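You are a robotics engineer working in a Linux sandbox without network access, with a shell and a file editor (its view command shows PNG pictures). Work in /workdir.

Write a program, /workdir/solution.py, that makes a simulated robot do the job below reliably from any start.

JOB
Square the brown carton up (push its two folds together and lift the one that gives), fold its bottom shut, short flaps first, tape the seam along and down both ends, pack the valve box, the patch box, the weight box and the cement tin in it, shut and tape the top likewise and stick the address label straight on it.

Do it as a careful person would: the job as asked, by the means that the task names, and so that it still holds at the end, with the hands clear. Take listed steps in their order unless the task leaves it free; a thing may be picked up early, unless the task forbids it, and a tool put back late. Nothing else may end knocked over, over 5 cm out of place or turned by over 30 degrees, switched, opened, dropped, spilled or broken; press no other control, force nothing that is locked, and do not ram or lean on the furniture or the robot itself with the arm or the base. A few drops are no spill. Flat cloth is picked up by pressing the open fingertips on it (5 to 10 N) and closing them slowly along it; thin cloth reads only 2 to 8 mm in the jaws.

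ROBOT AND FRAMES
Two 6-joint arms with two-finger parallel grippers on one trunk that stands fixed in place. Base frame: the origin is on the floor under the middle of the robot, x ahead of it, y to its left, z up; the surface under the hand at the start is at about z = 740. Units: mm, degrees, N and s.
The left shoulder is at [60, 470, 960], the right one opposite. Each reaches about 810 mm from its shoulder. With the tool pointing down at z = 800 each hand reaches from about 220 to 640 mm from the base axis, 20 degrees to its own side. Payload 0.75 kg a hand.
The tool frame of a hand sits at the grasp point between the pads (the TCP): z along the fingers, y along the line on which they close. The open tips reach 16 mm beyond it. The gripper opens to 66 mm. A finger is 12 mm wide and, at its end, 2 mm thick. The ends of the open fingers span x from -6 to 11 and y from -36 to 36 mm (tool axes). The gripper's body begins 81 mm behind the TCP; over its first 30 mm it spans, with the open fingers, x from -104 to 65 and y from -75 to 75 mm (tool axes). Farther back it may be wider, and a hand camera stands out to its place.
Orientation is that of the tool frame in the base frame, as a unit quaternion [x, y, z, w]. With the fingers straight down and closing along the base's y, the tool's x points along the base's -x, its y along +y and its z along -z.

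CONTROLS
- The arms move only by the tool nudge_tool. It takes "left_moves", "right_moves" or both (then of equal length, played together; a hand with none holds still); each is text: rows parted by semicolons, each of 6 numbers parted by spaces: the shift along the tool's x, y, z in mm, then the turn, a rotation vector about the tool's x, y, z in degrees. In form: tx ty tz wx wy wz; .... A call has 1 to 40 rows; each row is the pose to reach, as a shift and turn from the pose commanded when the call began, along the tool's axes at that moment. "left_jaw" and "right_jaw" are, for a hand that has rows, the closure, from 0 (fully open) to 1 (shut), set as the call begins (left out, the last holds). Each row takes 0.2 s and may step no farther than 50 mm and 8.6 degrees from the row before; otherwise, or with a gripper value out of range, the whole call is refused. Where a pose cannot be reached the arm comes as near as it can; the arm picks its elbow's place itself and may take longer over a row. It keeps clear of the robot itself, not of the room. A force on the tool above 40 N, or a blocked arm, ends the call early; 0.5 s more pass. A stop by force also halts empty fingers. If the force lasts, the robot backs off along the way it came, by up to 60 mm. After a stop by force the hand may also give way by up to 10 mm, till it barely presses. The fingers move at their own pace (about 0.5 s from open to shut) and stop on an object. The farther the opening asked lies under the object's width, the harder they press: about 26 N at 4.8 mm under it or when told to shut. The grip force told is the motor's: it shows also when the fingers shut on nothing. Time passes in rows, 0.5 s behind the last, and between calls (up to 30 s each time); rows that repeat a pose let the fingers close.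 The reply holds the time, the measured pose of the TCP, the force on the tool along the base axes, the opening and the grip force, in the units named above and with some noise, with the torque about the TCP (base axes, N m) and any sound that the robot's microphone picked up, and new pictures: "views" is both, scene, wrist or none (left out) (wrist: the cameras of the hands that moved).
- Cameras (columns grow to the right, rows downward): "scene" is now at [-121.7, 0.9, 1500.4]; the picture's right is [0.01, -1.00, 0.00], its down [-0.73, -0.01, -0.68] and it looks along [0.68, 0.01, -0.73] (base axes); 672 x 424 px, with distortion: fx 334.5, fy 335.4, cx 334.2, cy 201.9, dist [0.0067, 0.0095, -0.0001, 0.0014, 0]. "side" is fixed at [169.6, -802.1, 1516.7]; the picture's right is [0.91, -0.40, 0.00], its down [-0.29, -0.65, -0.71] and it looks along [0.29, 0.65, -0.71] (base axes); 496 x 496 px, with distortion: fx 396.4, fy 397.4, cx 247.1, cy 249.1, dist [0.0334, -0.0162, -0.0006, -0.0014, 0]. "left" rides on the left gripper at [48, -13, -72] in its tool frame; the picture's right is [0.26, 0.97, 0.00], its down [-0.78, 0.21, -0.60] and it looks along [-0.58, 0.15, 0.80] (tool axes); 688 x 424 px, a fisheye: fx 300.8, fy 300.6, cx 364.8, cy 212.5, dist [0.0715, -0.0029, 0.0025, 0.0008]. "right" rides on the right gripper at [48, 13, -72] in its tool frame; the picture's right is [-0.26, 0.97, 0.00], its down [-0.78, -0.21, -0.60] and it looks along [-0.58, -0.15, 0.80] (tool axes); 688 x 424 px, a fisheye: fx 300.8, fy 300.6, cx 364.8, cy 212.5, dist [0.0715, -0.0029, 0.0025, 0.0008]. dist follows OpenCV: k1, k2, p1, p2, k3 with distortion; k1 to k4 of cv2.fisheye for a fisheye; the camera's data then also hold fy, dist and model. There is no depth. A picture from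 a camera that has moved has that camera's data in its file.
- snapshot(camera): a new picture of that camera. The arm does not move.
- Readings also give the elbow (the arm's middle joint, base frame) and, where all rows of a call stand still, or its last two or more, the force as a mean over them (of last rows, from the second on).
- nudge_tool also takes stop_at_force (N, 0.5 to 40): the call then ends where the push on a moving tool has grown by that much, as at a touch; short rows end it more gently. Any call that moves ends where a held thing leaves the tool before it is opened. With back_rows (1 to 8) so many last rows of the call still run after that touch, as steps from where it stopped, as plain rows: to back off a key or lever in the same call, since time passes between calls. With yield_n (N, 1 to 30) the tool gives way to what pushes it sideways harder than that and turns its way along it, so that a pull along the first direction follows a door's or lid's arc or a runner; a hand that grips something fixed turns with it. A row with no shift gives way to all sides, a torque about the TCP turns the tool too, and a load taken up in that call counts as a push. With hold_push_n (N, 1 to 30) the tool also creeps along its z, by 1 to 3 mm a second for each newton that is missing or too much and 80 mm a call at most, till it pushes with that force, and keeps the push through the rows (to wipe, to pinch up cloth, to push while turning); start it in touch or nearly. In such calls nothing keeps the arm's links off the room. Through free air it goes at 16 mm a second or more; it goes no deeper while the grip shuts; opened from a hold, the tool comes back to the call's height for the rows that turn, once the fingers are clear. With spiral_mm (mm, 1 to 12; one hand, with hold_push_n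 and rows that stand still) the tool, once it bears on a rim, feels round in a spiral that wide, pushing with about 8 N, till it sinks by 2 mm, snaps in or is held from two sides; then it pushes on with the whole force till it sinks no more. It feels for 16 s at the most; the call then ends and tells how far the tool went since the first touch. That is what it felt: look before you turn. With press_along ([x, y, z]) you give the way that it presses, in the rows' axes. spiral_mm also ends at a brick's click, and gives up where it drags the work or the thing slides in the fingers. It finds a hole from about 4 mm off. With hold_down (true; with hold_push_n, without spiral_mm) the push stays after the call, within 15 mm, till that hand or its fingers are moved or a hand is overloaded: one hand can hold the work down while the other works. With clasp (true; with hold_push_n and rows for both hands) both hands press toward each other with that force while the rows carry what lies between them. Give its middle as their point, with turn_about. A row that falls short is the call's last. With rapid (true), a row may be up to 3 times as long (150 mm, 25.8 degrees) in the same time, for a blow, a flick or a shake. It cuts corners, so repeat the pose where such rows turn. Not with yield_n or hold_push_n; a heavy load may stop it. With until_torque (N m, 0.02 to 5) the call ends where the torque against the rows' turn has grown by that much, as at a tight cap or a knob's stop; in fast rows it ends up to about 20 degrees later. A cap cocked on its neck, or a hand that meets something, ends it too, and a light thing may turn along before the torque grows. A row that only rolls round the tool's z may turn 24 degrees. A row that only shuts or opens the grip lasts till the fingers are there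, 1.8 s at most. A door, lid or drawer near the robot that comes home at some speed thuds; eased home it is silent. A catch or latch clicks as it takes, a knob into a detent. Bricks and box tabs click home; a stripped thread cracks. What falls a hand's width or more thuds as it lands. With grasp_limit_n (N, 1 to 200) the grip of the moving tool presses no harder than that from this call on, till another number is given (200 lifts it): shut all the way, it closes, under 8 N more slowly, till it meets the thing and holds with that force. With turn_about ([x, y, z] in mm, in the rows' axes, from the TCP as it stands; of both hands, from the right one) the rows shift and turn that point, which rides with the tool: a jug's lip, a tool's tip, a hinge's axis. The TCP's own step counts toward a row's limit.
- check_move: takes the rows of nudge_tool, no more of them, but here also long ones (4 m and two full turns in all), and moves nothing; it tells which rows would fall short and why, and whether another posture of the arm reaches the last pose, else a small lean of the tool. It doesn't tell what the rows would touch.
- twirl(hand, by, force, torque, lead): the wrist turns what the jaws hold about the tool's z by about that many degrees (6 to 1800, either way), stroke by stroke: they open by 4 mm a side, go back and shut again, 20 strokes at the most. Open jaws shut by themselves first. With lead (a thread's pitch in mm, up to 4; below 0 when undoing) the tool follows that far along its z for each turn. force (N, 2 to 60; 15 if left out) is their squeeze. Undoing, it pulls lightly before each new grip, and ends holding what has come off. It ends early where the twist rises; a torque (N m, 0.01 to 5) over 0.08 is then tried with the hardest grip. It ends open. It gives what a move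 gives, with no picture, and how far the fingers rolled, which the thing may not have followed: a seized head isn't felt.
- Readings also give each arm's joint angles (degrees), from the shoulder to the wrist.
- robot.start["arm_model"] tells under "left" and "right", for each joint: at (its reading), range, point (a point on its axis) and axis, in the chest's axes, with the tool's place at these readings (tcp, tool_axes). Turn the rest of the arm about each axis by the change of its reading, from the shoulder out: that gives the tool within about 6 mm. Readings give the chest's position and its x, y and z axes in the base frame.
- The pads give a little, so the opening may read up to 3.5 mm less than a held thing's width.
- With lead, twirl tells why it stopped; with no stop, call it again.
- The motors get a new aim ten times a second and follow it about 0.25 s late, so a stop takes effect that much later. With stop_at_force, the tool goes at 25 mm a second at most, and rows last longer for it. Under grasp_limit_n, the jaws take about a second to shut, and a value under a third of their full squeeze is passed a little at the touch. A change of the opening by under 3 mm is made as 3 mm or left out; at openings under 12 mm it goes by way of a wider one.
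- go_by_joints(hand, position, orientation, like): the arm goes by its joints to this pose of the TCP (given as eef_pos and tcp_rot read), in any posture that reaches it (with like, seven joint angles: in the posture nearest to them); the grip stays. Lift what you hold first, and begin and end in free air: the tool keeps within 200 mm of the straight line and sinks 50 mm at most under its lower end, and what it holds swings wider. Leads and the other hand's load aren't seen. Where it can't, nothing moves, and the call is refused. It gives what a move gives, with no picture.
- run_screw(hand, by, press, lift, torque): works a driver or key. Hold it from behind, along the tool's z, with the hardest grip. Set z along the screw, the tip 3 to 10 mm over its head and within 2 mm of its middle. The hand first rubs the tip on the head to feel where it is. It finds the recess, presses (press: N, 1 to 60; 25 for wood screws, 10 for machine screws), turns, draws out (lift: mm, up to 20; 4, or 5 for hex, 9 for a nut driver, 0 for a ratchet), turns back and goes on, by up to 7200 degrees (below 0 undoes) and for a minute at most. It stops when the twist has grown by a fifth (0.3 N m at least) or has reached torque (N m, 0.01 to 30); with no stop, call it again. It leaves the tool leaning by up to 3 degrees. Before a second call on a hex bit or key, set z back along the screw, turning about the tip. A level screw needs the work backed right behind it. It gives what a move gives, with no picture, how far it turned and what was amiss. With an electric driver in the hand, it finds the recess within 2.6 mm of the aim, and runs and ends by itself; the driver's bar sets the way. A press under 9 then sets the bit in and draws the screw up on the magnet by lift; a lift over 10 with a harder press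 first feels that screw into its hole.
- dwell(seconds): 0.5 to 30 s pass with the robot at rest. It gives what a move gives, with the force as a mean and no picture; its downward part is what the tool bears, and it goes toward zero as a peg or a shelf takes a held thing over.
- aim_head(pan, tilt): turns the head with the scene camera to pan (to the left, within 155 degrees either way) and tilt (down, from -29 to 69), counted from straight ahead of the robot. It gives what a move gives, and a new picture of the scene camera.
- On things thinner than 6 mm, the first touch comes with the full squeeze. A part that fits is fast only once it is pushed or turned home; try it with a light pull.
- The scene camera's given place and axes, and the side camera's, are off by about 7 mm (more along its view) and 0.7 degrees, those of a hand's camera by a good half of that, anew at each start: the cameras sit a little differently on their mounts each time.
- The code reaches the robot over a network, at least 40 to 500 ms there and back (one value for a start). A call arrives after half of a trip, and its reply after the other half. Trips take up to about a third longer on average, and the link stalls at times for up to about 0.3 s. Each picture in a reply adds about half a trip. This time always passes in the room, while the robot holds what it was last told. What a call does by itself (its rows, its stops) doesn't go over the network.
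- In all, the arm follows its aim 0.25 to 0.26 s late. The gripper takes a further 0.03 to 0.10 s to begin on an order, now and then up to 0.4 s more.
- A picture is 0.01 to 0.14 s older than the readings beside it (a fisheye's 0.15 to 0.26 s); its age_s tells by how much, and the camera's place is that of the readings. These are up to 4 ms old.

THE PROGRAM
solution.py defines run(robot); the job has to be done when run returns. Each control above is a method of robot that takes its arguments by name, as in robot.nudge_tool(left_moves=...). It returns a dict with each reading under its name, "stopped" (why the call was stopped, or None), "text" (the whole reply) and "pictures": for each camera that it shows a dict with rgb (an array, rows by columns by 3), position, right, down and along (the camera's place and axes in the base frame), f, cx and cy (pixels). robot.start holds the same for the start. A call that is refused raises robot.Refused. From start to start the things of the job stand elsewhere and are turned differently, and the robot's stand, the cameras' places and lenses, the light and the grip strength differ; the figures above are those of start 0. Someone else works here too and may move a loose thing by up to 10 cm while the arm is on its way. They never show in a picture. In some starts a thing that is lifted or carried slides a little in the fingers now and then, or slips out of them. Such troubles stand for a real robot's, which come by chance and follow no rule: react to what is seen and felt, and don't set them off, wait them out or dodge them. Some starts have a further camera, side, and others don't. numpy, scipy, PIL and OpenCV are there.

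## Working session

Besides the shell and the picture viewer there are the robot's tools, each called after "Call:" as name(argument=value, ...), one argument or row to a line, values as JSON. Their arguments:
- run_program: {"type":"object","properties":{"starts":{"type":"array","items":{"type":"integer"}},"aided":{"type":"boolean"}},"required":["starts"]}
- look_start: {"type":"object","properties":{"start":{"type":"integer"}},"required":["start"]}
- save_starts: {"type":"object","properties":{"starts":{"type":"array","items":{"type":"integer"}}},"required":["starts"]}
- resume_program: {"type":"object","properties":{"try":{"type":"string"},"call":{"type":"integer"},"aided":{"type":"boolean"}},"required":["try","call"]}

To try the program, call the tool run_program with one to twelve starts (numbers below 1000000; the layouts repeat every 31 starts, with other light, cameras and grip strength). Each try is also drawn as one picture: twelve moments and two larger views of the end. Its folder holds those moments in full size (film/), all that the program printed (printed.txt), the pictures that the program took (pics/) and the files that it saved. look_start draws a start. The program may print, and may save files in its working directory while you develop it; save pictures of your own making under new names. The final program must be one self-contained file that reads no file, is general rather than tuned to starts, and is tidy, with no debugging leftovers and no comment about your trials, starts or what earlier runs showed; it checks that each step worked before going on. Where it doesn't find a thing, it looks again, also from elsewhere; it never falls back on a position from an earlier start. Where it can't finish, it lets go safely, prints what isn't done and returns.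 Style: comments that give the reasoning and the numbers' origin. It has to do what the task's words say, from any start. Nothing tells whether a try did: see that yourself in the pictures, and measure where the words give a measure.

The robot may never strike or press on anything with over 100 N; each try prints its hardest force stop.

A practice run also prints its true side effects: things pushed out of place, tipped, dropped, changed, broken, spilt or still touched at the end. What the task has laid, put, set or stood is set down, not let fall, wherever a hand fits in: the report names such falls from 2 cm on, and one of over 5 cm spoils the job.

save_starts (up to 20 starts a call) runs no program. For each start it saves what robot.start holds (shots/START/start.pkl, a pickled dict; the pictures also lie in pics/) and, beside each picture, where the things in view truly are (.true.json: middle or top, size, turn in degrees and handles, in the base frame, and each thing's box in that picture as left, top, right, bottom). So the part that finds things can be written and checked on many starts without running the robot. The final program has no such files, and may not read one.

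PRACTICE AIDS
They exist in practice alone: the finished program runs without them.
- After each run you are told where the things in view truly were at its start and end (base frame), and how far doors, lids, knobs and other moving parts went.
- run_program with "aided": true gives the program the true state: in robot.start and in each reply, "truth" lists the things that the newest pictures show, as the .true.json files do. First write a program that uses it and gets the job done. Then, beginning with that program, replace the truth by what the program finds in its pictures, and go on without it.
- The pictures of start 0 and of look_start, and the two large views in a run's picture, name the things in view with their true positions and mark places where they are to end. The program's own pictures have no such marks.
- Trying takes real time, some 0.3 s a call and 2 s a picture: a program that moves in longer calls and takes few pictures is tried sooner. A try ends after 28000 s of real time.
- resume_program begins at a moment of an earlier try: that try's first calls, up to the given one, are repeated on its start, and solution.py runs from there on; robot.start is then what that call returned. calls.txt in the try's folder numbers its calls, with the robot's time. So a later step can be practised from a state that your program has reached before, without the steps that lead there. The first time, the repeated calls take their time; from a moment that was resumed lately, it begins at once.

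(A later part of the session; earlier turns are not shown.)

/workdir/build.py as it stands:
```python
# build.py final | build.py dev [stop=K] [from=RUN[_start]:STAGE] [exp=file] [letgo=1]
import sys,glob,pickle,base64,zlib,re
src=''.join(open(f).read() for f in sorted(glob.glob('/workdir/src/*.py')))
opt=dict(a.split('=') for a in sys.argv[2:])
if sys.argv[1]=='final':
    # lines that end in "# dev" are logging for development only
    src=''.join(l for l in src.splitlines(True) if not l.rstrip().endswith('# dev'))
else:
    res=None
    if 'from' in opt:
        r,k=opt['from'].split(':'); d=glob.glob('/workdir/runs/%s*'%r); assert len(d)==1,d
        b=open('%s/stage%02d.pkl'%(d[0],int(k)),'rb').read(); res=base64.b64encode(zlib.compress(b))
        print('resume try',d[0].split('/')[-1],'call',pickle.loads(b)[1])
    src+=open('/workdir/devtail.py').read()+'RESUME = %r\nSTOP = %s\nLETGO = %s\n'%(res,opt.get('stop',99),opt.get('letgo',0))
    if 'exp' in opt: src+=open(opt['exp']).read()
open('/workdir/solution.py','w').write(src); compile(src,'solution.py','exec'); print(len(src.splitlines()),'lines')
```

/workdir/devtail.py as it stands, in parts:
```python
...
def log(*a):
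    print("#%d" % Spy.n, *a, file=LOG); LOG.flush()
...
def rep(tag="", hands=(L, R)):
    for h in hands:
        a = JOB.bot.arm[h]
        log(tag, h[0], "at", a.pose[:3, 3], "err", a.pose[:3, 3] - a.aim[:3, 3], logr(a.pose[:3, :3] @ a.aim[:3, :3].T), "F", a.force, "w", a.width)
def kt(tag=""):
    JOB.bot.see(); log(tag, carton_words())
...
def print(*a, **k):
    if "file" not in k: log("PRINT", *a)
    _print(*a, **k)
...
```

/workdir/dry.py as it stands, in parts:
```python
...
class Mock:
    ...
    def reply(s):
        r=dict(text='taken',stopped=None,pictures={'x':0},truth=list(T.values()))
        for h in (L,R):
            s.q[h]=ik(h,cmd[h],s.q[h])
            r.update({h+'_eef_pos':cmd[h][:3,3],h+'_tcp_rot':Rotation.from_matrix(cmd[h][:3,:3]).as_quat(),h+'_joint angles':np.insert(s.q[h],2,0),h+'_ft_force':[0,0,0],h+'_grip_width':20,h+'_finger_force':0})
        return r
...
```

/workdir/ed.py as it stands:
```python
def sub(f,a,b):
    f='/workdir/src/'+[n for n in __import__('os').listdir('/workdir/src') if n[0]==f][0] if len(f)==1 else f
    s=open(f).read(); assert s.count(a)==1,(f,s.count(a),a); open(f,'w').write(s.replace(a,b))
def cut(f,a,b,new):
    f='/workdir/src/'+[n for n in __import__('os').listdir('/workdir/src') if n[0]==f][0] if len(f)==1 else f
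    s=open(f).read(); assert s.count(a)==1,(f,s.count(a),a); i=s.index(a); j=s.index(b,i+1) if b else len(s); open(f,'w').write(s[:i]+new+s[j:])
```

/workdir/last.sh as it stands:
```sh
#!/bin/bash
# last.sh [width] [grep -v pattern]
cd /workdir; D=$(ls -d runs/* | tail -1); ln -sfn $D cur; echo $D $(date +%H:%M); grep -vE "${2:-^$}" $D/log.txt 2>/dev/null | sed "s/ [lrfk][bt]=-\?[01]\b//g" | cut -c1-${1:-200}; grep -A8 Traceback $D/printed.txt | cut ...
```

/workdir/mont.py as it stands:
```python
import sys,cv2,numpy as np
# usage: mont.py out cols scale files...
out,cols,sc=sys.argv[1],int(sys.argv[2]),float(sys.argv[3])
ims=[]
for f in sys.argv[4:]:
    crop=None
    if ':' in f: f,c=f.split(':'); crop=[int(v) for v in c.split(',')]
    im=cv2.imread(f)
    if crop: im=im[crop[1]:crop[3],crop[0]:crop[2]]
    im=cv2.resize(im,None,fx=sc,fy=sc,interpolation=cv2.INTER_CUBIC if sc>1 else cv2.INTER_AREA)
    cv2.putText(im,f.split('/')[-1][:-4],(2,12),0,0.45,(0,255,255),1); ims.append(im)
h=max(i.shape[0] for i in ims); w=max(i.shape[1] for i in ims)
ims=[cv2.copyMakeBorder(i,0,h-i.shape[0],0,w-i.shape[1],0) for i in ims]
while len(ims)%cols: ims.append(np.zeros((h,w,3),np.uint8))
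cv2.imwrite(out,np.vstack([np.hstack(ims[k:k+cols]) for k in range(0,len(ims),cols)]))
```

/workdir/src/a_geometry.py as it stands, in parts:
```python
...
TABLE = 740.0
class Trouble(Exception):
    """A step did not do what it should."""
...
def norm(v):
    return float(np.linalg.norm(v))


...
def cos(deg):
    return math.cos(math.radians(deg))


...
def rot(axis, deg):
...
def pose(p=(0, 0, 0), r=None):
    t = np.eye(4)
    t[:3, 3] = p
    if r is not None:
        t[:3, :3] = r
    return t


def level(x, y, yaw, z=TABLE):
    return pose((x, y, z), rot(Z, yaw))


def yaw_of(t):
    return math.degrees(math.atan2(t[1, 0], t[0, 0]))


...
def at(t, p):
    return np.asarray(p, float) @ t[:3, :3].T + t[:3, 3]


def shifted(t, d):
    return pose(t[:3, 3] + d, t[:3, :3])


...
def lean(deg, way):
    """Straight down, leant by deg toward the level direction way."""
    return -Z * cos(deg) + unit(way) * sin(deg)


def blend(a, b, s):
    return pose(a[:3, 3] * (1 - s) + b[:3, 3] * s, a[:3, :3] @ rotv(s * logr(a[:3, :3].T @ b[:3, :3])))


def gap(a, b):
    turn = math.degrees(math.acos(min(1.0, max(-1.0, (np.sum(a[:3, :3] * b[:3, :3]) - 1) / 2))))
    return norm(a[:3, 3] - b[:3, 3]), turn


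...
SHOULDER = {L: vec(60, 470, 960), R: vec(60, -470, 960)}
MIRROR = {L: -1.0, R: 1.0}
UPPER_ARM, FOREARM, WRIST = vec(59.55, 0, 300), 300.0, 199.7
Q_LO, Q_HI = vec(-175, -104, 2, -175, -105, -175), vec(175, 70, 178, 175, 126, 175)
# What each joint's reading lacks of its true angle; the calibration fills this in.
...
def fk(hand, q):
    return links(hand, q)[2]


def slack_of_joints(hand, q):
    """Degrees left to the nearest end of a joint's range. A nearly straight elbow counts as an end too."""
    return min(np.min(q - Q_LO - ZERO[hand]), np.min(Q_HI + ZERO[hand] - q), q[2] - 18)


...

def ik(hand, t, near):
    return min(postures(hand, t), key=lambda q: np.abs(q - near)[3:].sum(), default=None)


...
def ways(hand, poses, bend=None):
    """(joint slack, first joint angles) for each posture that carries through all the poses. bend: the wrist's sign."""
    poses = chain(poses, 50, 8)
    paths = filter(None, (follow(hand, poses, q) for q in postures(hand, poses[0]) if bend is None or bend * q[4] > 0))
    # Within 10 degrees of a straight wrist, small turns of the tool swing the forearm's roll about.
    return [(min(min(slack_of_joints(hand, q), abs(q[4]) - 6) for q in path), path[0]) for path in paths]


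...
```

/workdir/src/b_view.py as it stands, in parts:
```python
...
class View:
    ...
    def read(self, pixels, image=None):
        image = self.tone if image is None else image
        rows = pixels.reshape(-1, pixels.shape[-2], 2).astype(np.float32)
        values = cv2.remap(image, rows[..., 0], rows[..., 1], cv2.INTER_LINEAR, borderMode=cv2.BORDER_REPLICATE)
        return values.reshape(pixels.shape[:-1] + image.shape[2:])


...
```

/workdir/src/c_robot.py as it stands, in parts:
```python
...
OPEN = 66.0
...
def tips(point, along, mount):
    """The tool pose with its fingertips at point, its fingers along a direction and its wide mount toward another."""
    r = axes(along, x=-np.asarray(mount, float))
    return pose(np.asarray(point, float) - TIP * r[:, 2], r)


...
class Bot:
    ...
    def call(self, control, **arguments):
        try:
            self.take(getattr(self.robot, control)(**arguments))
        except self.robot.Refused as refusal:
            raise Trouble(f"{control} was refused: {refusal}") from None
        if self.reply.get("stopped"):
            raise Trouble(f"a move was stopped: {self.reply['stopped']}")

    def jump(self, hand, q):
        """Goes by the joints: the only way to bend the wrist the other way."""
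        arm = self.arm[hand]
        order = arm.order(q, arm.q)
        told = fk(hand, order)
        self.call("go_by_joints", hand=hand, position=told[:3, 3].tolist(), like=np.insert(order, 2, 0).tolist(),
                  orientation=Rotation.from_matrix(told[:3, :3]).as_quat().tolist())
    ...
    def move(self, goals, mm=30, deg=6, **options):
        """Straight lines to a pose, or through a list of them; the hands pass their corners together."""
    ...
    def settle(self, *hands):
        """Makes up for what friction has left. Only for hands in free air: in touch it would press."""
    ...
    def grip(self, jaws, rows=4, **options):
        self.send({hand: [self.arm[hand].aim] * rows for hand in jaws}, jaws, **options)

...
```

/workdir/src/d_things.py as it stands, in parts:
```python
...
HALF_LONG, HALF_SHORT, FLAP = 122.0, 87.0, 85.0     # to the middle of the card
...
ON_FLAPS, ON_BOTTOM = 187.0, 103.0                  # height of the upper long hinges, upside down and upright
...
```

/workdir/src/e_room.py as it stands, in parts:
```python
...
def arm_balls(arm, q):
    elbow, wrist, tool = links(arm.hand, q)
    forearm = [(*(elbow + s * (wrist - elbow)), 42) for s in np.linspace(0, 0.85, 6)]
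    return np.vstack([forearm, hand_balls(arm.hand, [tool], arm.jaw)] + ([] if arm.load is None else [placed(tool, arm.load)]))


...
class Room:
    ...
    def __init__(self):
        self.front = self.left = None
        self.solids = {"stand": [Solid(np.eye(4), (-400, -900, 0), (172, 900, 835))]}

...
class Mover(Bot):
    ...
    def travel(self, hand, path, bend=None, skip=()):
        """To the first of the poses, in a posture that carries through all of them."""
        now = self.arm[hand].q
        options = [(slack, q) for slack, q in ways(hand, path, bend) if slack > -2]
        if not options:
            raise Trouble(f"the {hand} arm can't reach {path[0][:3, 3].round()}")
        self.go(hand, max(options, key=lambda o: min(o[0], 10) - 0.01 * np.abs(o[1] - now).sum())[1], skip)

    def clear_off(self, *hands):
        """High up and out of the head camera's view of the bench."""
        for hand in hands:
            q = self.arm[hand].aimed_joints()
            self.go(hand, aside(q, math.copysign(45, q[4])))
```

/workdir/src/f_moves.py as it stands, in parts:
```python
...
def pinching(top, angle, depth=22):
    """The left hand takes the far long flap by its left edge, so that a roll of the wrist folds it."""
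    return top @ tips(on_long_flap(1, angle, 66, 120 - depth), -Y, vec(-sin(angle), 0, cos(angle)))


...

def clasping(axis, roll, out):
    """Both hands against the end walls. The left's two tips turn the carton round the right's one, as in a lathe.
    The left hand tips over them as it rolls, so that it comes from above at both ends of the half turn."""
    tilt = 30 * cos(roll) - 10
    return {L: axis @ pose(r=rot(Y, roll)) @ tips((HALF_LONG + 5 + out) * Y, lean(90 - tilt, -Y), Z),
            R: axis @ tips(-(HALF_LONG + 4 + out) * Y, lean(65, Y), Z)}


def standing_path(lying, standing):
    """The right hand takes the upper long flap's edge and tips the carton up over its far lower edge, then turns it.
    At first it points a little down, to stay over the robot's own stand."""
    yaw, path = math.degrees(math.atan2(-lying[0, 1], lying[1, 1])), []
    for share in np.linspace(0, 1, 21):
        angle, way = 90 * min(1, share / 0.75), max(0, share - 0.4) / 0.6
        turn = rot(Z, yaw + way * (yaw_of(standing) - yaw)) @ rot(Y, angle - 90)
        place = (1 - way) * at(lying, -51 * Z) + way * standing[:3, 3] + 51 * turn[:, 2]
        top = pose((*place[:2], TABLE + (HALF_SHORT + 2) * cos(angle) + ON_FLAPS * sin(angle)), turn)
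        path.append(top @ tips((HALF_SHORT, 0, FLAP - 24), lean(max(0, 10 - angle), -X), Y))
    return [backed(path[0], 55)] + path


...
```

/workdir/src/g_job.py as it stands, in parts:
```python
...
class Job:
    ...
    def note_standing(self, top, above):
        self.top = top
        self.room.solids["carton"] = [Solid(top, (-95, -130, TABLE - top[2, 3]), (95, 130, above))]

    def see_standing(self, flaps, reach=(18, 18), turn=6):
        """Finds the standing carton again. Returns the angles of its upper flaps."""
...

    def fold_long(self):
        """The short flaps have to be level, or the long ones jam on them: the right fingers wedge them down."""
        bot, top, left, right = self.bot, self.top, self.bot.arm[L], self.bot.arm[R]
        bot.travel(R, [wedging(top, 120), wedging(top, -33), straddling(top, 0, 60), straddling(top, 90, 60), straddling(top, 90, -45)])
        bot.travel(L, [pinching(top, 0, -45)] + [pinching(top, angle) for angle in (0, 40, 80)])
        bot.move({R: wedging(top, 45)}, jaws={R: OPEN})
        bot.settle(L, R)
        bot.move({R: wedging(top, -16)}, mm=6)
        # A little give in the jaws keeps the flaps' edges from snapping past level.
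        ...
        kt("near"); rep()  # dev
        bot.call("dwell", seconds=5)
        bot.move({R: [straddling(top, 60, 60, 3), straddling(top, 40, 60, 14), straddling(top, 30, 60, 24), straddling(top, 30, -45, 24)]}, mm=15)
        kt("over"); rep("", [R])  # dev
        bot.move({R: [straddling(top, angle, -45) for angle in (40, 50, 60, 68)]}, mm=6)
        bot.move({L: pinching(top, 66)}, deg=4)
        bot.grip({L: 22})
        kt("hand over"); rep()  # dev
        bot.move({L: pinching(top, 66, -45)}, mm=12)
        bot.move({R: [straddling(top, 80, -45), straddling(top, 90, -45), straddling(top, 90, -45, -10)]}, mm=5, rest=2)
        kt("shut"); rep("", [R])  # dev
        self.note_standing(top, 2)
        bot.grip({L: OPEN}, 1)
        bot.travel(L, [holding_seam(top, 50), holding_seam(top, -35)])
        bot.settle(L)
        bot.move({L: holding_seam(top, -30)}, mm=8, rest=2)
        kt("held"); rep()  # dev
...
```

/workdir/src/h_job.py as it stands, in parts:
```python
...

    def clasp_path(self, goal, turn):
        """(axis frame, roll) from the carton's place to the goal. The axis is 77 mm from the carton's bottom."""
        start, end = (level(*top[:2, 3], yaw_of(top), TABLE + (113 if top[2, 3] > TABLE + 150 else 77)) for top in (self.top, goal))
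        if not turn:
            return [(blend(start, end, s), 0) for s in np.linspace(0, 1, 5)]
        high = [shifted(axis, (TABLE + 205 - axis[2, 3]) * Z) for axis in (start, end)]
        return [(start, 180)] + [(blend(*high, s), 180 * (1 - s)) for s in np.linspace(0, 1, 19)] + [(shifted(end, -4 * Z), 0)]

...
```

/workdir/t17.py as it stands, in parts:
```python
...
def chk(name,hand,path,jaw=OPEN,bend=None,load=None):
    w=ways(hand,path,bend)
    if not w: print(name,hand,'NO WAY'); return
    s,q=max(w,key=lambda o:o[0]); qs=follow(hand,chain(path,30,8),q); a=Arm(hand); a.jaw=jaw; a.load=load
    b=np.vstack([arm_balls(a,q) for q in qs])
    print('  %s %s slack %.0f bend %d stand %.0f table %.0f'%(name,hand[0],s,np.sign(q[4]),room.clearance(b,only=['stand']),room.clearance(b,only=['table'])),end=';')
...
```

View /workdir/v/a.png

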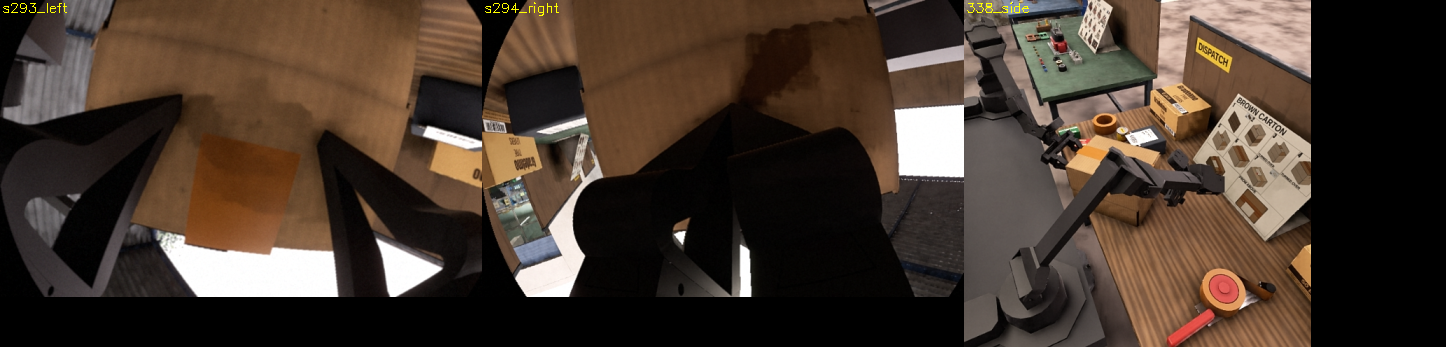

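```bash
cd /workdir
python3 - <<'E'
from ed import *
sub('c','''            raise Trouble(f"a move was stopped: {self.reply['stopped']}")
''','''            raise Trouble(f"a move was stopped: {self.reply['stopped']}")
        short = re.findall(r"(left|right) hand out of reach", self.reply.get("text", "")) if control == "nudge_tool" else []
        # The controller's aim is then wherever the arm got to; a joint move makes it known again.
        for hand in short:
            self.jump(hand, self.arm[hand].q)
        if short:
            raise Trouble(f"the {short[0]} arm fell short")
''')
sub('e','(172, 900, 835)','(186, 900, 835)')
cut('f','def clasping(','def standing_path(','''def clasping(axis, roll, tilt, out):
    """Both hands against the end walls. The right's two tips turn the carton round the left's one, as in a lathe.
    The right hand tips over them as it rolls, so that it comes from above at both ends of the half turn."""
    return {L: axis @ tips((HALF_LONG + 3 + out) * Y, lean(88 - tilt, -Y), X),
            R: axis @ pose(r=rot(Y, roll)) @ tips(-(HALF_LONG + 3 + out) * Y, lean(90 - tilt * cos(roll), Y), Z)}


''')
E
cat > t19.py <<'E'
exec(open('t17.py').read().split("for front")[0])
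for front in (230,310):
  for psi in (0,10,20):
   for y in (-160,-200):
    x=max(378,front+95); print(front,psi,y,end='')
    F=lambda h: level(x,y,psi,TABLE+h)
    for sg in (1,-1):
        path=[(F(113),180*sg)]+[(F(205),r*sg) for r in range(180,-1,-15)]+[(F(75),0)]
        ps=[clasping(a,r,8,0) for a,r in path]
        w=ways(R,[p[R] for p in ps]); print('  R',sg,[(round(s),*q[3:].round()) for s,q in w],end='')
    chk('',L,[p[L] for p in ps],0); print()
E
python3 t19.py | sed 's/np.float64//g; s/(\([-0-9]*\)\.0)/\1/g'
```

```text
230 0 -160  R 1 [(8, 83, 84, 18)]  R -1 [(12, -97, -84, -162)]   l slack 19 bend 1 stand 126 table 19;
230 0 -200  R 1 [(9, 76, 86, 19)]  R -1 [(8, -104, -86, -161)]   l slack 16 bend 1 stand 126 table 19;
230 10 -160  R 1 [(17, 74, 89, 26)]  R -1 [(6, -106, -89, -154)]   l slack 23 bend 1 stand 86 table 19;
230 10 -200  R 1 [(17, 69, 92, 26)]  R -1 [(3, -111, -92, -154)]   l slack 20 bend 1 stand 86 table 19;
230 20 -160  R 1 [(18, 68, 96, 34)]  R -1 [(-1, -112, -96, -146)]   l slack 25 bend -1 stand 41 table 19;
230 20 -200  R 1 [(17, 64, 99, 33)]  R -1 []   l slack 22 bend -1 stand 41 table 19;
310 0 -160  R 1 [(13, 83, 84, 23)]  R -1 [(12, -97, -84, -157)]   l slack 17 bend 1 stand 153 table 19;
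310 0 -200  R 1 [(13, 77, 87, 23)]  R -1 [(8, -103, -87, -157)]   l slack 14 bend 1 stand 153 table 19;
310 10 -160  R 1 [(21, 74, 90, 30)]  R -1 [(5, -106, -90, -150)]   l slack 21 bend 1 stand 113 table 19;
310 10 -200  R 1 [(20, 70, 93, 30)]  R -1 [(2, -110, -93, -150)]   l slack 18 bend 1 stand 112 table 19;
310 20 -160  R 1 [(15, 69, 97, 38)]  R -1 [(-2, -111, -97, -142)]   l slack 23 bend -1 stand 67 table 19;
310 20 -200  R 1 [(15, 65, 100, 37)]  R -1 []   l slack 21 bend -1 stand 65 table 19;
```

```bash
cd /workdir && python3 - <<'E'
from ed import *
sub('a','''def ik(hand, t, near):''','''def wrist_motor(hand, q):
    """The middle of the motor that stands out to one side of the wrist."""
    return at(fk(hand, np.r_[q[:5], 0]), (-50, 0, 45 - WRIST))


def slack_of_posture(hand, q):
    """Also counts a nearly straight wrist, where small turns of the tool swing the forearm's roll about, and the
    mm between the wrist's motor and the robot's own stand."""
    x, _, z = wrist_motor(hand, q)
    return min(slack_of_joints(hand, q), abs(q[4]) - 6, max(x - STAND_EDGE, z - STAND_TOP) - 32)


def ik(hand, t, near):''')
sub('a','''    # Within 10 degrees of a straight wrist, small turns of the tool swing the forearm's roll about.
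    return [(min(min(slack_of_joints(hand, q), abs(q[4]) - 6) for q in path), path[0]) for path in paths]''','''    return [(min(slack_of_posture(hand, q) for q in path), path[0]) for path in paths]''')
sub('a','''MIRROR = {L: -1.0, R: 1.0}
''','''MIRROR = {L: -1.0, R: 1.0}
STAND_EDGE, STAND_TOP = 186.0, 835.0    # of the platform that both arms are bolted to
''')
sub('e','(186, 900, 835)','(STAND_EDGE, 900, STAND_TOP)')
sub('e','''for s in np.linspace(0, 0.85, 6)]
''','''for s in np.linspace(0, 0.85, 6)] + [(*wrist_motor(arm.hand, q), 32)]
''')
cut('h','    def clasp_path(',None,'''    def clasp(self, path, tilt, squeeze):
        """Takes the carton between the hands along a path of (axis frame, roll). The arms give about 1.5 mm a newton."""
        bot = self.bot
        poses = [clasping(*path[0], tilt, 20)] + [clasping(*step, tilt, -squeeze) for step in path] + [clasping(*path[-1], tilt, 20)]
        poses = {hand: [shifted(poses[0][hand], 70 * Z)] + [step[hand] for step in poses] for hand in (L, R)}
        bot.grip({L: 0, R: OPEN}, 1)
        for hand in (L, R):
            bot.travel(hand, poses[hand])
        bot.move({hand: poses[hand][1] for hand in poses}, mm=20)
        bot.settle(L, R)
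        bot.move({hand: poses[hand][2] for hand in poses}, mm=6, rest=1)
        kt("clasped"); rep()  # dev
        for k in range(3, len(path) + 2, 5):  # dev
            bot.move({hand: poses[hand][k:min(k + 5, len(path) + 2)] for hand in poses}, mm=10, deg=5, rest=1); kt("carried"); rep()  # dev
        # bot.move({hand: poses[hand][3:-1] for hand in poses}, mm=10, deg=5, rest=1)
        bot.move({hand: [poses[hand][-1], shifted(poses[hand][-1], 70 * Z)] for hand in poses}, mm=10)

    def axis(self, top, height):
        return level(*top[:2, 3], yaw_of(top), TABLE + height)

    def slide_to(self, spot, flaps):
        """Slides the standing carton over the bench."""
        height = self.top[2, 3] - TABLE
        goal = self.axis(spot, height)
        for _ in range(4):
            self.bot.clear_off(L, R)
            self.see_standing(flaps, (40, 40), 15)
            far, turn = gap(self.top, goal)
            if far < 14 and turn < 4:
                return
            self.clasp([(self.axis(blend(self.top, goal, s), height - 35), 0) for s in np.linspace(0, 1, 5)], 28, 11)
            self.note_standing(goal, FLAP * cos(flaps[0]))
        raise Trouble("the carton won't slide to its place")

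    def turn_over(self):
        """Slanted fingertips are slippery, so the hands come nearly square at the walls. The axis lies 75 mm from the
        carton's bottom, which keeps the turning hand off the bench both before and after."""
        self.slide_to(self.packing_spot, (90, 90, 90, 90))
        low, high, down = (self.axis(self.top, height) for height in (115, 190, 71))
        self.clasp([(low, 180)] + [(high, roll) for roll in range(180, -1, -15)] + [(down, 0)], 8, 14)
        self.note_standing(self.axis(self.top, ON_BOTTOM), FLAP)
        self.bot.clear_off(L, R)
        self.see_standing((0, 0, 0, 0), (40, 40), 15)
''')
sub('g','''    def fold_long(self):''','''    def fold_long(self):''')
sub('g','''pinching(top, 66, -45)}''','''[pinching(top, 66, -18), shifted(pinching(top, 66, -30), 50 * Z)]}''')
E
python3 build.py dev from=081:10
```

```text
resume try 081_start0 call 279
1988 lines
```

Call:
resume_program(
  try="081_start0",
  call=279,
  aided=true,
)

```text
start 0: the program ran to its end; ended at 724 s after 37 calls; force stops 1, the hardest at 40 N; side effects: depot carton right is still touched; depot carton left is still touched; picture: runs/086_start0/film.png
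truly, at the start (base frame, mm): brown carton middle [440.0, -215.0, 742.0], turned -90.0 degrees; valve box middle [290.0, -31.0, 761.0], turned -102.0 degrees; brown carton inside top [395.0, -215.0, 828.0], turned -90.0 degrees; patch box middle [338.0, 147.0, 756.0], turned -21.0 degrees; weight box middle [435.0, 77.0, 757.0], turned 72.0 degrees; cement tin middle [445.0, 0.0, 766.0], turned -90.0 degrees; address label middle [555.0, 30.0, 815.0], turned -90.0 degrees; brown carton back wall middle [440.0, -385.0, 752.0], turned to 178.0 degrees (shut 90.0, open 0.0); brown carton back top flap middle [534.0, -385.0, 752.0], turned to 0.0 degrees (shut 90.0, open 0.0); brown carton right wall middle [440.0, -420.0, 745.0], turned to 2.0 degrees (shut 90.0, open 0.0); brown carton right top flap middle [530.0, -420.0, 745.0], turned to -0.0 degrees (shut 90.0, open 0.0); brown carton back bottom flap middle [346.0, -385.0, 752.0], turned to 0.0 degrees (shut 90.0, open 0.0); brown carton front top flap middle [534.0, -215.0, 742.0], turned to 0.0 degrees (shut 90.0, open 0.0); brown carton right bottom flap middle [350.0, -420.0, 745.0], turned to -0.0 degrees (shut 90.0, open 0.0); brown carton left wall middle [440.0, -180.0, 749.0], turned to 2.0 degrees (shut 90.0, open 0.0); brown carton left top flap middle [530.0, -180.0, 749.0], turned to 0.0 degrees (shut 90.0, open 0.0)
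truly, at the end (base frame, mm): brown carton middle [256.0, -104.0, 877.0], turned -68.0 degrees; valve box middle [301.0, 241.0, 761.0], turned -179.0 degrees; brown carton inside top [336.0, -72.0, 922.0], turned -68.0 degrees; patch box middle [338.0, 147.0, 756.0], turned -21.0 degrees; weight box middle [435.0, 77.0, 757.0], turned 72.0 degrees; cement tin middle [512.0, 136.0, 766.0], turned -90.0 degrees; address label middle [555.0, 30.0, 815.0], turned -90.0 degrees; brown carton left wall middle [291.0, 39.0, 877.0], turned to 88.3 degrees (shut 90.0, open 0.0); brown carton right wall middle [383.0, -187.0, 876.0], turned to 88.3 degrees (shut 90.0, open 0.0); brown carton right top flap middle [382.0, -187.0, 787.0], turned to -0.1 degrees (shut 90.0, open 0.0); brown carton left top flap middle [291.0, 39.0, 787.0], turned to 0.1 degrees (shut 90.0, open 0.0); brown carton left bottom flap middle [306.0, -2.0, 924.0], turned to 90.0 degrees (shut 90.0, open 0.0); brown carton right bottom flap middle [368.0, -147.0, 923.0], turned to 90.0 degrees (shut 90.0, open 0.0); brown carton front bottom flap middle [296.0, -88.0, 927.0], turned to 90.2 degrees (shut 90.0, open 0.0); brown carton back bottom flap middle [378.0, -60.0, 927.0], turned to 90.2 degrees (shut 90.0, open 0.0); brown carton back wall middle [418.0, -44.0, 877.0], turned to 91.7 degrees (shut 90.0, open 0.0)
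truly, parts that move: brown carton back wall turns from 90 (shut) to 0 (open) degrees: 178 at the start, 91.7 to 178 on the way, 91.7 at the end; brown carton back top flap turns from 90 (shut) to 0 (open) degrees: 0 at the start, 0 to 0 on the way, 0 at the end; brown carton right wall turns from 90 (shut) to 0 (open) degrees: 2 at the start, 2 to 88.3 on the way, 88.3 at the end; brown carton right top flap turns from 90 (shut) to 0 (open) degrees: -0 at the start, -0.1 to -0 on the way, -0.1 at the end; brown carton back bottom flap turns from 90 (shut) to 0 (open) degrees: 0 at the start, 0 to 90.3 on the way, 90.2 at the end; brown carton front top flap turns from 90 (shut) to 0 (open) degrees: 0 at the start, 0 to 1.7 on the way, 0.9 at the end; brown carton right bottom flap turns from 90 (shut) to 0 (open) degrees: -0 at the start, -0 to 90 on the way, 90 at the end; brown carton left wall turns from 90 (shut) to 0 (open) degrees: 2 at the start, 2 to 88.3 on the way, 88.3 at the end
FAILED 10 turn_over Trouble('a move was stopped: stopped in row 7 (left hand): the force on the tool passed its limit at 40 N (the readings are from after the stop); the commanded pose is now the measured one')
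```

```bash
cd /workdir && ./last.sh 150 | sed 's/array//g; s/ [lrfk]b=90//g'; python3 mont.py v/a.png 4 0.9 $(for f in $(ls cur/s*_scene.png | tail -8); do echo $f:130,40,560,320; done)
```

```text
runs/086_start0 05:46
#282 standing [ 370.5 -174.3   40.8   -3.2   79.2   85.9   88.2   77.3] 0.50 K [ 364.5 -171.2  876.1] yaw 40.8 l_z -0.00 h_z -1.00 th 88 f
#291 clasped K [ 366.3 -171.9  876.2] yaw 41.9 l_z -0.00 h_z -1.00 th 88
#291  l at [278.  -76.1 889.9] err [ -9.    1.3 -10.1] [ 1.1  0.9 -0.5] F [-13.   21.8   4.8] w 0.0
#291  r at [ 460.  -281.7  898.4] err [  5.8 -10.4  -1.1] [-0.2 -1.  -1.1] F [25.3 -7.5 -4.1] w 66.0
#293 carried K [298.9 -84.5 877. ] yaw 21.2 l_z -0.03 h_z -1.00 th 88
#293  l at [296.4  55.2 890.5] err [ 0.2  5.1 -9.5] [1.4 0.7 0.2] F [ 2.  -1.7 -8.9] w 0.0
#293  r at [ 392.2 -202.7  898.2] err [  8.4 -12.3  -1.3] [-0.7 -1.2 -1.1] F [ 17.5 -11.1  -5.3] w 66.0
#297 standing [313.  -85.6  21.8  -2.4  78.8  84.9  86.1  83.4] 0.50 K [306.5 -84.  876. ] yaw 21.9 l_z 0.00 h_z -1.00 th 88
#304 clasped K [305.  -86.5 877.3] yaw 22.6 l_z -0.03 h_z -1.00 th 88
#304  l at [261.7  38.  889.5] err [ -3.9   4.8 -10.5] [ 1.7  0.7 -0.3] F [-11.4  25.3   3.4] w 0.0
#304  r at [ 368.4 -214.5  898.7] err [ 7.9 -9.9 -0.8] [-0.7 -0.7 -1.4] F [ 16.1 -11.4  -5. ] w 66.0
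#306 carried K [330.6 -72.7 876.7] yaw 20.8 l_z -0.01 h_z -1.00 th 88
#306  l at [297.2  55.8 891.4] err [ 0.9  5.7 -8.6] [1.5 0.7 0.1] F [-11.4  20.7   5.4] w 0.0
#306  r at [ 393.2 -201.7  897. ] err [  9.4 -11.3  -2.5] [-0.9 -0.9 -1.5] F [ -5.4 -17.4   3.2] w 66.0
#310 standing [337.3 -71.7  21.2  -1.7  88.9  91.2  72.8  84.4] 0.59 K [330.7 -70.6 876. ] yaw 21.6 l_z -0.00 h_z -1.00 th 88
#316 nudge_tool stopped in row 7 (left hand): the force on the tool passed its limit at 40 N (the readings are from after the stop); the commanded pos
#316 FAILED 10 turn_over Trouble('a move was stopped: stopped in row 7 (left hand): the force on the tool passed its limit at 40 N (the readings are f
```

View /workdir/v/a.png

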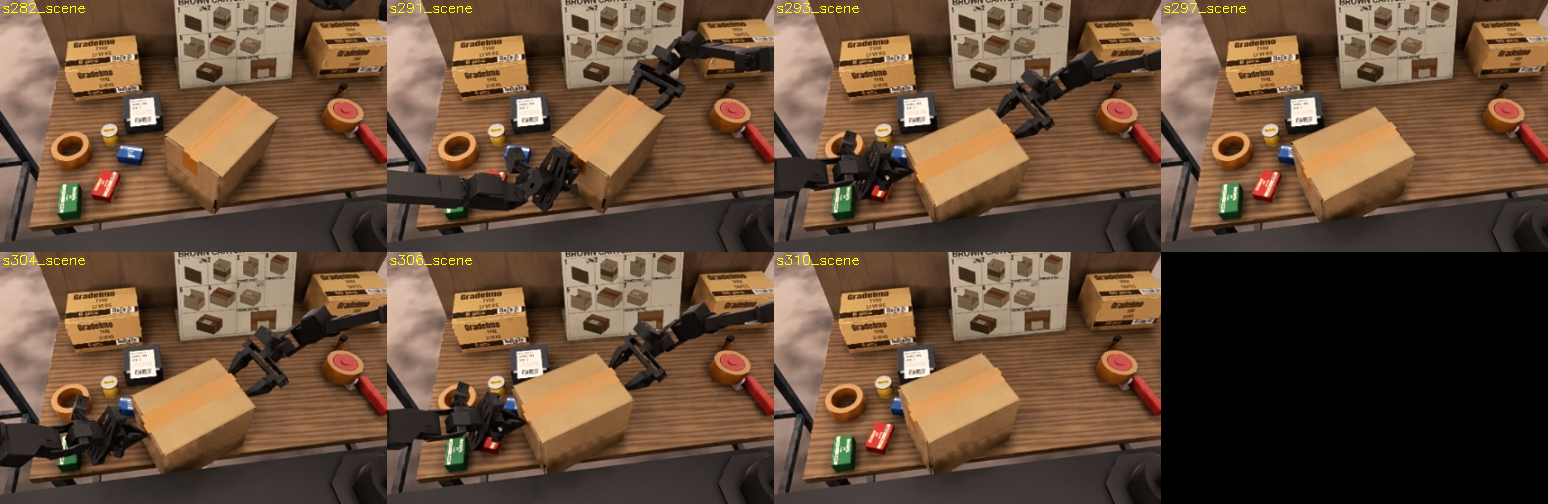

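```bash
cd /workdir && python3 - <<'E'
from ed import *
cut('f','def clasping(','def standing_path(','''def clasping(axis, roll, tilt, out):
    """Both hands against the end walls. The right's two tips turn the carton round the left's one, as in a lathe.
    Fingertips that slant by more than some 12 degrees are slippery. The left's is given; the right hand tips over
    its two as it rolls, so that it comes a little from above at both ends of the half turn."""
    return {L: axis @ tips((HALF_LONG + 3 + out) * Y, lean(90 - tilt, -Y), X),
            R: axis @ pose(r=rot(Y, roll)) @ tips(-(HALF_LONG + 3 + out) * Y, lean(90 - 8 * cos(roll), Y), Z)}


''')
cut('h','    def clasp(','    def axis(','''    def clasp(self, path, tilt):
        """Takes the carton between the hands along a path of (axis frame, roll)."""
        bot, way = self.bot, path[0][0][:3, 1]

        def poses(steps, out):
            return {hand: [clasping(*step, tilt, out)[hand] for step in steps] for hand in (L, R)}

        bot.grip({L: 0, R: OPEN}, 1)
        for hand, beside in poses(path, 18).items():
            bot.travel(hand, [shifted(beside[0], 70 * Z)] + beside + poses(path[-1:], -10)[hand])
        bot.move(poses(path[:1], 18), mm=20)
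        bot.settle(L, R)
        # 13 mm of give between the two arms clasps with about 10 N. Much more would read as a force stop.
        for out in range(-3, -22, -2):
            bot.move(poses(path[:1], out), mm=6, rest=1)
            give = sum(MIRROR[hand] * (arm.aim - arm.pose)[:3, 3] @ way for hand, arm in bot.arm.items())
            log("give", out, round(give, 1), *[arm.force for arm in bot.arm.values()])  # dev
            if give > 13 or give > 7 and max(norm(arm.force) for arm in bot.arm.values()) > 31:
                break
        else:
            raise Trouble("the carton isn't between the hands")
        for k in range(1, len(path), 4):  # dev
            bot.move(poses(path[k:k + 4], out), mm=10, deg=5, rest=1); kt("carried"); rep()  # dev
        # bot.move(poses(path[1:], out), mm=10, deg=5, rest=1)
        bot.move({hand: beside + [shifted(beside[0], 70 * Z)] for hand, beside in poses(path[-1:], 18).items()}, mm=10)

''')
sub('h','''            self.clasp([(self.axis(blend(self.top, goal, s), height - 35), 0) for s in np.linspace(0, 1, 5)], 28, 11)
''','''            # On the upright carton the left hand has to slant, to stay over the robot's stand.
            self.clasp([(self.axis(blend(self.top, goal, s), height - 28), 0) for s in np.linspace(0, 1, 5)], 28 if height < 150 else 10)
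''')
sub('h','[(down, 0)], 8, 14)','[(down, 0)], 10)')
E
python3 build.py dev from=081:10
```

```text
resume try 081_start0 call 279
1999 lines
```

Call:
resume_program(
  try="081_start0",
  call=279,
  aided=true,
)

```text
start 0: the program ran to its end; ended at 734 s after 41 calls; force stops 0; side effects: none; picture: runs/087_start0/film.png
truly, at the start (base frame, mm): brown carton middle [440.0, -215.0, 742.0], turned -90.0 degrees; valve box middle [290.0, -31.0, 761.0], turned -102.0 degrees; brown carton inside top [395.0, -215.0, 828.0], turned -90.0 degrees; patch box middle [338.0, 147.0, 756.0], turned -21.0 degrees; weight box middle [435.0, 77.0, 757.0], turned 72.0 degrees; cement tin middle [445.0, 0.0, 766.0], turned -90.0 degrees; address label middle [555.0, 30.0, 815.0], turned -90.0 degrees; brown carton back wall middle [440.0, -385.0, 752.0], turned to 178.0 degrees (shut 90.0, open 0.0); brown carton back top flap middle [534.0, -385.0, 752.0], turned to 0.0 degrees (shut 90.0, open 0.0); brown carton right wall middle [440.0, -420.0, 745.0], turned to 2.0 degrees (shut 90.0, open 0.0); brown carton right top flap middle [530.0, -420.0, 745.0], turned to -0.0 degrees (shut 90.0, open 0.0); brown carton back bottom flap middle [346.0, -385.0, 752.0], turned to 0.0 degrees (shut 90.0, open 0.0); brown carton front top flap middle [534.0, -215.0, 742.0], turned to 0.0 degrees (shut 90.0, open 0.0); brown carton right bottom flap middle [350.0, -420.0, 745.0], turned to -0.0 degrees (shut 90.0, open 0.0); brown carton left wall middle [440.0, -180.0, 749.0], turned to 2.0 degrees (shut 90.0, open 0.0); brown carton left top flap middle [530.0, -180.0, 749.0], turned to 0.0 degrees (shut 90.0, open 0.0)
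truly, at the end (base frame, mm): brown carton middle [420.0, -38.0, 792.0], turned -70.0 degrees; valve box middle [301.0, 241.0, 761.0], turned -179.0 degrees; patch box middle [338.0, 147.0, 756.0], turned -21.0 degrees; weight box middle [435.0, 77.0, 757.0], turned 72.0 degrees; cement tin middle [512.0, 136.0, 766.0], turned -90.0 degrees; address label middle [555.0, 30.0, 815.0], turned -90.0 degrees; brown carton right top flap middle [380.0, -184.0, 882.0], turned to 0.6 degrees (shut 90.0, open 0.0)
truly, parts that move: brown carton back wall turns from 90 (shut) to 0 (open) degrees: 178 at the start, 91.7 to 178 on the way, 91.7 at the end; brown carton back top flap turns from 90 (shut) to 0 (open) degrees: 0 at the start, 0 to 1.3 on the way, 1.3 at the end; brown carton right wall turns from 90 (shut) to 0 (open) degrees: 2 at the start, 2 to 88.3 on the way, 88.3 at the end; brown carton right top flap turns from 90 (shut) to 0 (open) degrees: -0 at the start, -0.1 to 0.6 on the way, 0.6 at the end; brown carton back bottom flap turns from 90 (shut) to 0 (open) degrees: 0 at the start, 0 to 90.3 on the way, 90.2 at the end; brown carton front top flap turns from 90 (shut) to 0 (open) degrees: 0 at the start, 0 to 1.7 on the way, 0.2 at the end; brown carton right bottom flap turns from 90 (shut) to 0 (open) degrees: -0 at the start, -0 to 90 on the way, 89.9 at the end; brown carton left wall turns from 90 (shut) to 0 (open) degrees: 2 at the start, 2 to 88.3 on the way, 88.3 at the end
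```

```bash
cd /workdir && ./last.sh 150 | sed 's/array//g; s/ [lrfk]b=90//g'; python3 mont.py v/a.png 4 0.8 $(for f in $(ls cur/s*_scene.png | tail -8); do echo $f:130,40,560,320; done)
```

```text
runs/087_start0 05:48
#282 standing [ 370.5 -174.3   40.8   -3.2   79.2   85.9   88.2   77.3] 0.50 K [ 364.5 -171.2  876.1] yaw 40.8 l_z -0.00 h_z -1.00 th 88 f
#290 give -3 2.4 [-6.4 15.8  6. ] [22.1 -2.4 -7.3]
#291 give -5 6.4 [-7.9 17.3  4.4] [24.2 -3.8 -7.7]
#292 give -7 10.1 [-9.3 22.4  6.7] [25.4 -7.2 -8.2]
#293 give -9 13.9 [-11.2  23.7   8.9] [26.4 -8.  -7. ]
#295 carried K [337.8 -71.8 876.9] yaw 20.8 l_z -0.01 h_z -1.00 th 88
#295  l at [294.   55.2 902. ] err [-0.9  1.4  0.2] [ 0.1  0.2 -0.1] F [ 1.3  0.3 -6.2] w 0.0
#295  r at [ 393.4 -204.8  903.4] err [  8.3 -10.9   2.2] [-0.3 -0.5 -1.5] F [ 15.9 -12.   -5. ] w 66.0
#299 standing [341.3 -70.7  19.9  -1.6  86.2  85.1  73.   84.3] 0.56 K [335.  -69.4 875.9] yaw 20.3 l_z -0.00 h_z -1.00 th 88
#305 give -3 2.7 [-7.1 12.9  8.6] [13.7 -1.4 -8.9]
#306 give -5 7.3 [-9.5 16.7 10.3] [13.5 -6.1 -8.4]
#307 give -7 11.0 [-11.2  21.2  11.6] [ 13.7 -12.1  -8.1]
#308 give -9 15.5 [-12.8  28.1  13.9] [ 13.9 -13.8  -8.3]
#310 carried K [320.9 -74.2 941. ] yaw 20.6 l_z -0.02 h_z -0.71 th 88 lb=89 rb=89
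#310  l at [293.6  57.8 923.3] err [-2.8  4.7 -9.5] [ 1.3  0.6 -0.2] F [  0.9   4.3 -10.5] w 0.0
#310  r at [ 389.2 -203.4  928.3] err [ 4.  -8.3 -2.8] [-0.1  0.3 -1.1] F [ 5.2 -8.4  2.7] w 66.0
#312 carried K [315.4 -77.  921. ] yaw 20.9 l_z -0.03 h_z 0.27 th 88 lb=89 rb=89
#312  l at [292.9  57.4 924.1] err [-3.5  4.2 -8.7] [ 1.2  0.7 -0.2] F [  1.9   4.6 -10.8] w 0.0
#312  r at [ 390.9 -202.3  930.4] err [ 4.2 -7.7  0.2] [ 0.2 -0.3 -0.9] F [ -7.8 -11.3   5.9] w 66.0
#314 carried K [318.9 -74.1 902.1] yaw 18.6 l_z 0.02 h_z 0.78 th 88 lb=89 rb=89
#314  l at [293.3  58.3 924. ] err [-3.   5.1 -8.7] [ 1.3  0.7 -0.1] F [  0.1   5.7 -10.1] w 0.0
#314  r at [ 390.8 -203.1  930.7] err [ 4.  -8.6 -1.4] [-0.7 -0.4 -0.7] F [14.1 -8.5 -6.8] w 66.0
#316 carried K [339.3 -70.2 792.4] yaw 19.7 l_z -0.00 h_z 1.00 th 88 lb=89 rb=89
#316  l at [297.3  57.4 814.3] err [0.9 4.2 0.5] [ 0.2 -0.   0.7] F [-9.6 24.3 16.3] w 0.0
#316  r at [ 393.2 -204.4  816.1] err [ 7.  -9.7  2.8] [-0.2 -0.4 -0.8] F [ -8.9 -16.5  13.5] w 66.0
#320 standing [345.  -71.7  19.5   1.6   1.6  -1.1  -1.8   2.7] 0.61 no carton in truth
#320 === done 10 turn_over cpu 2 t None
```

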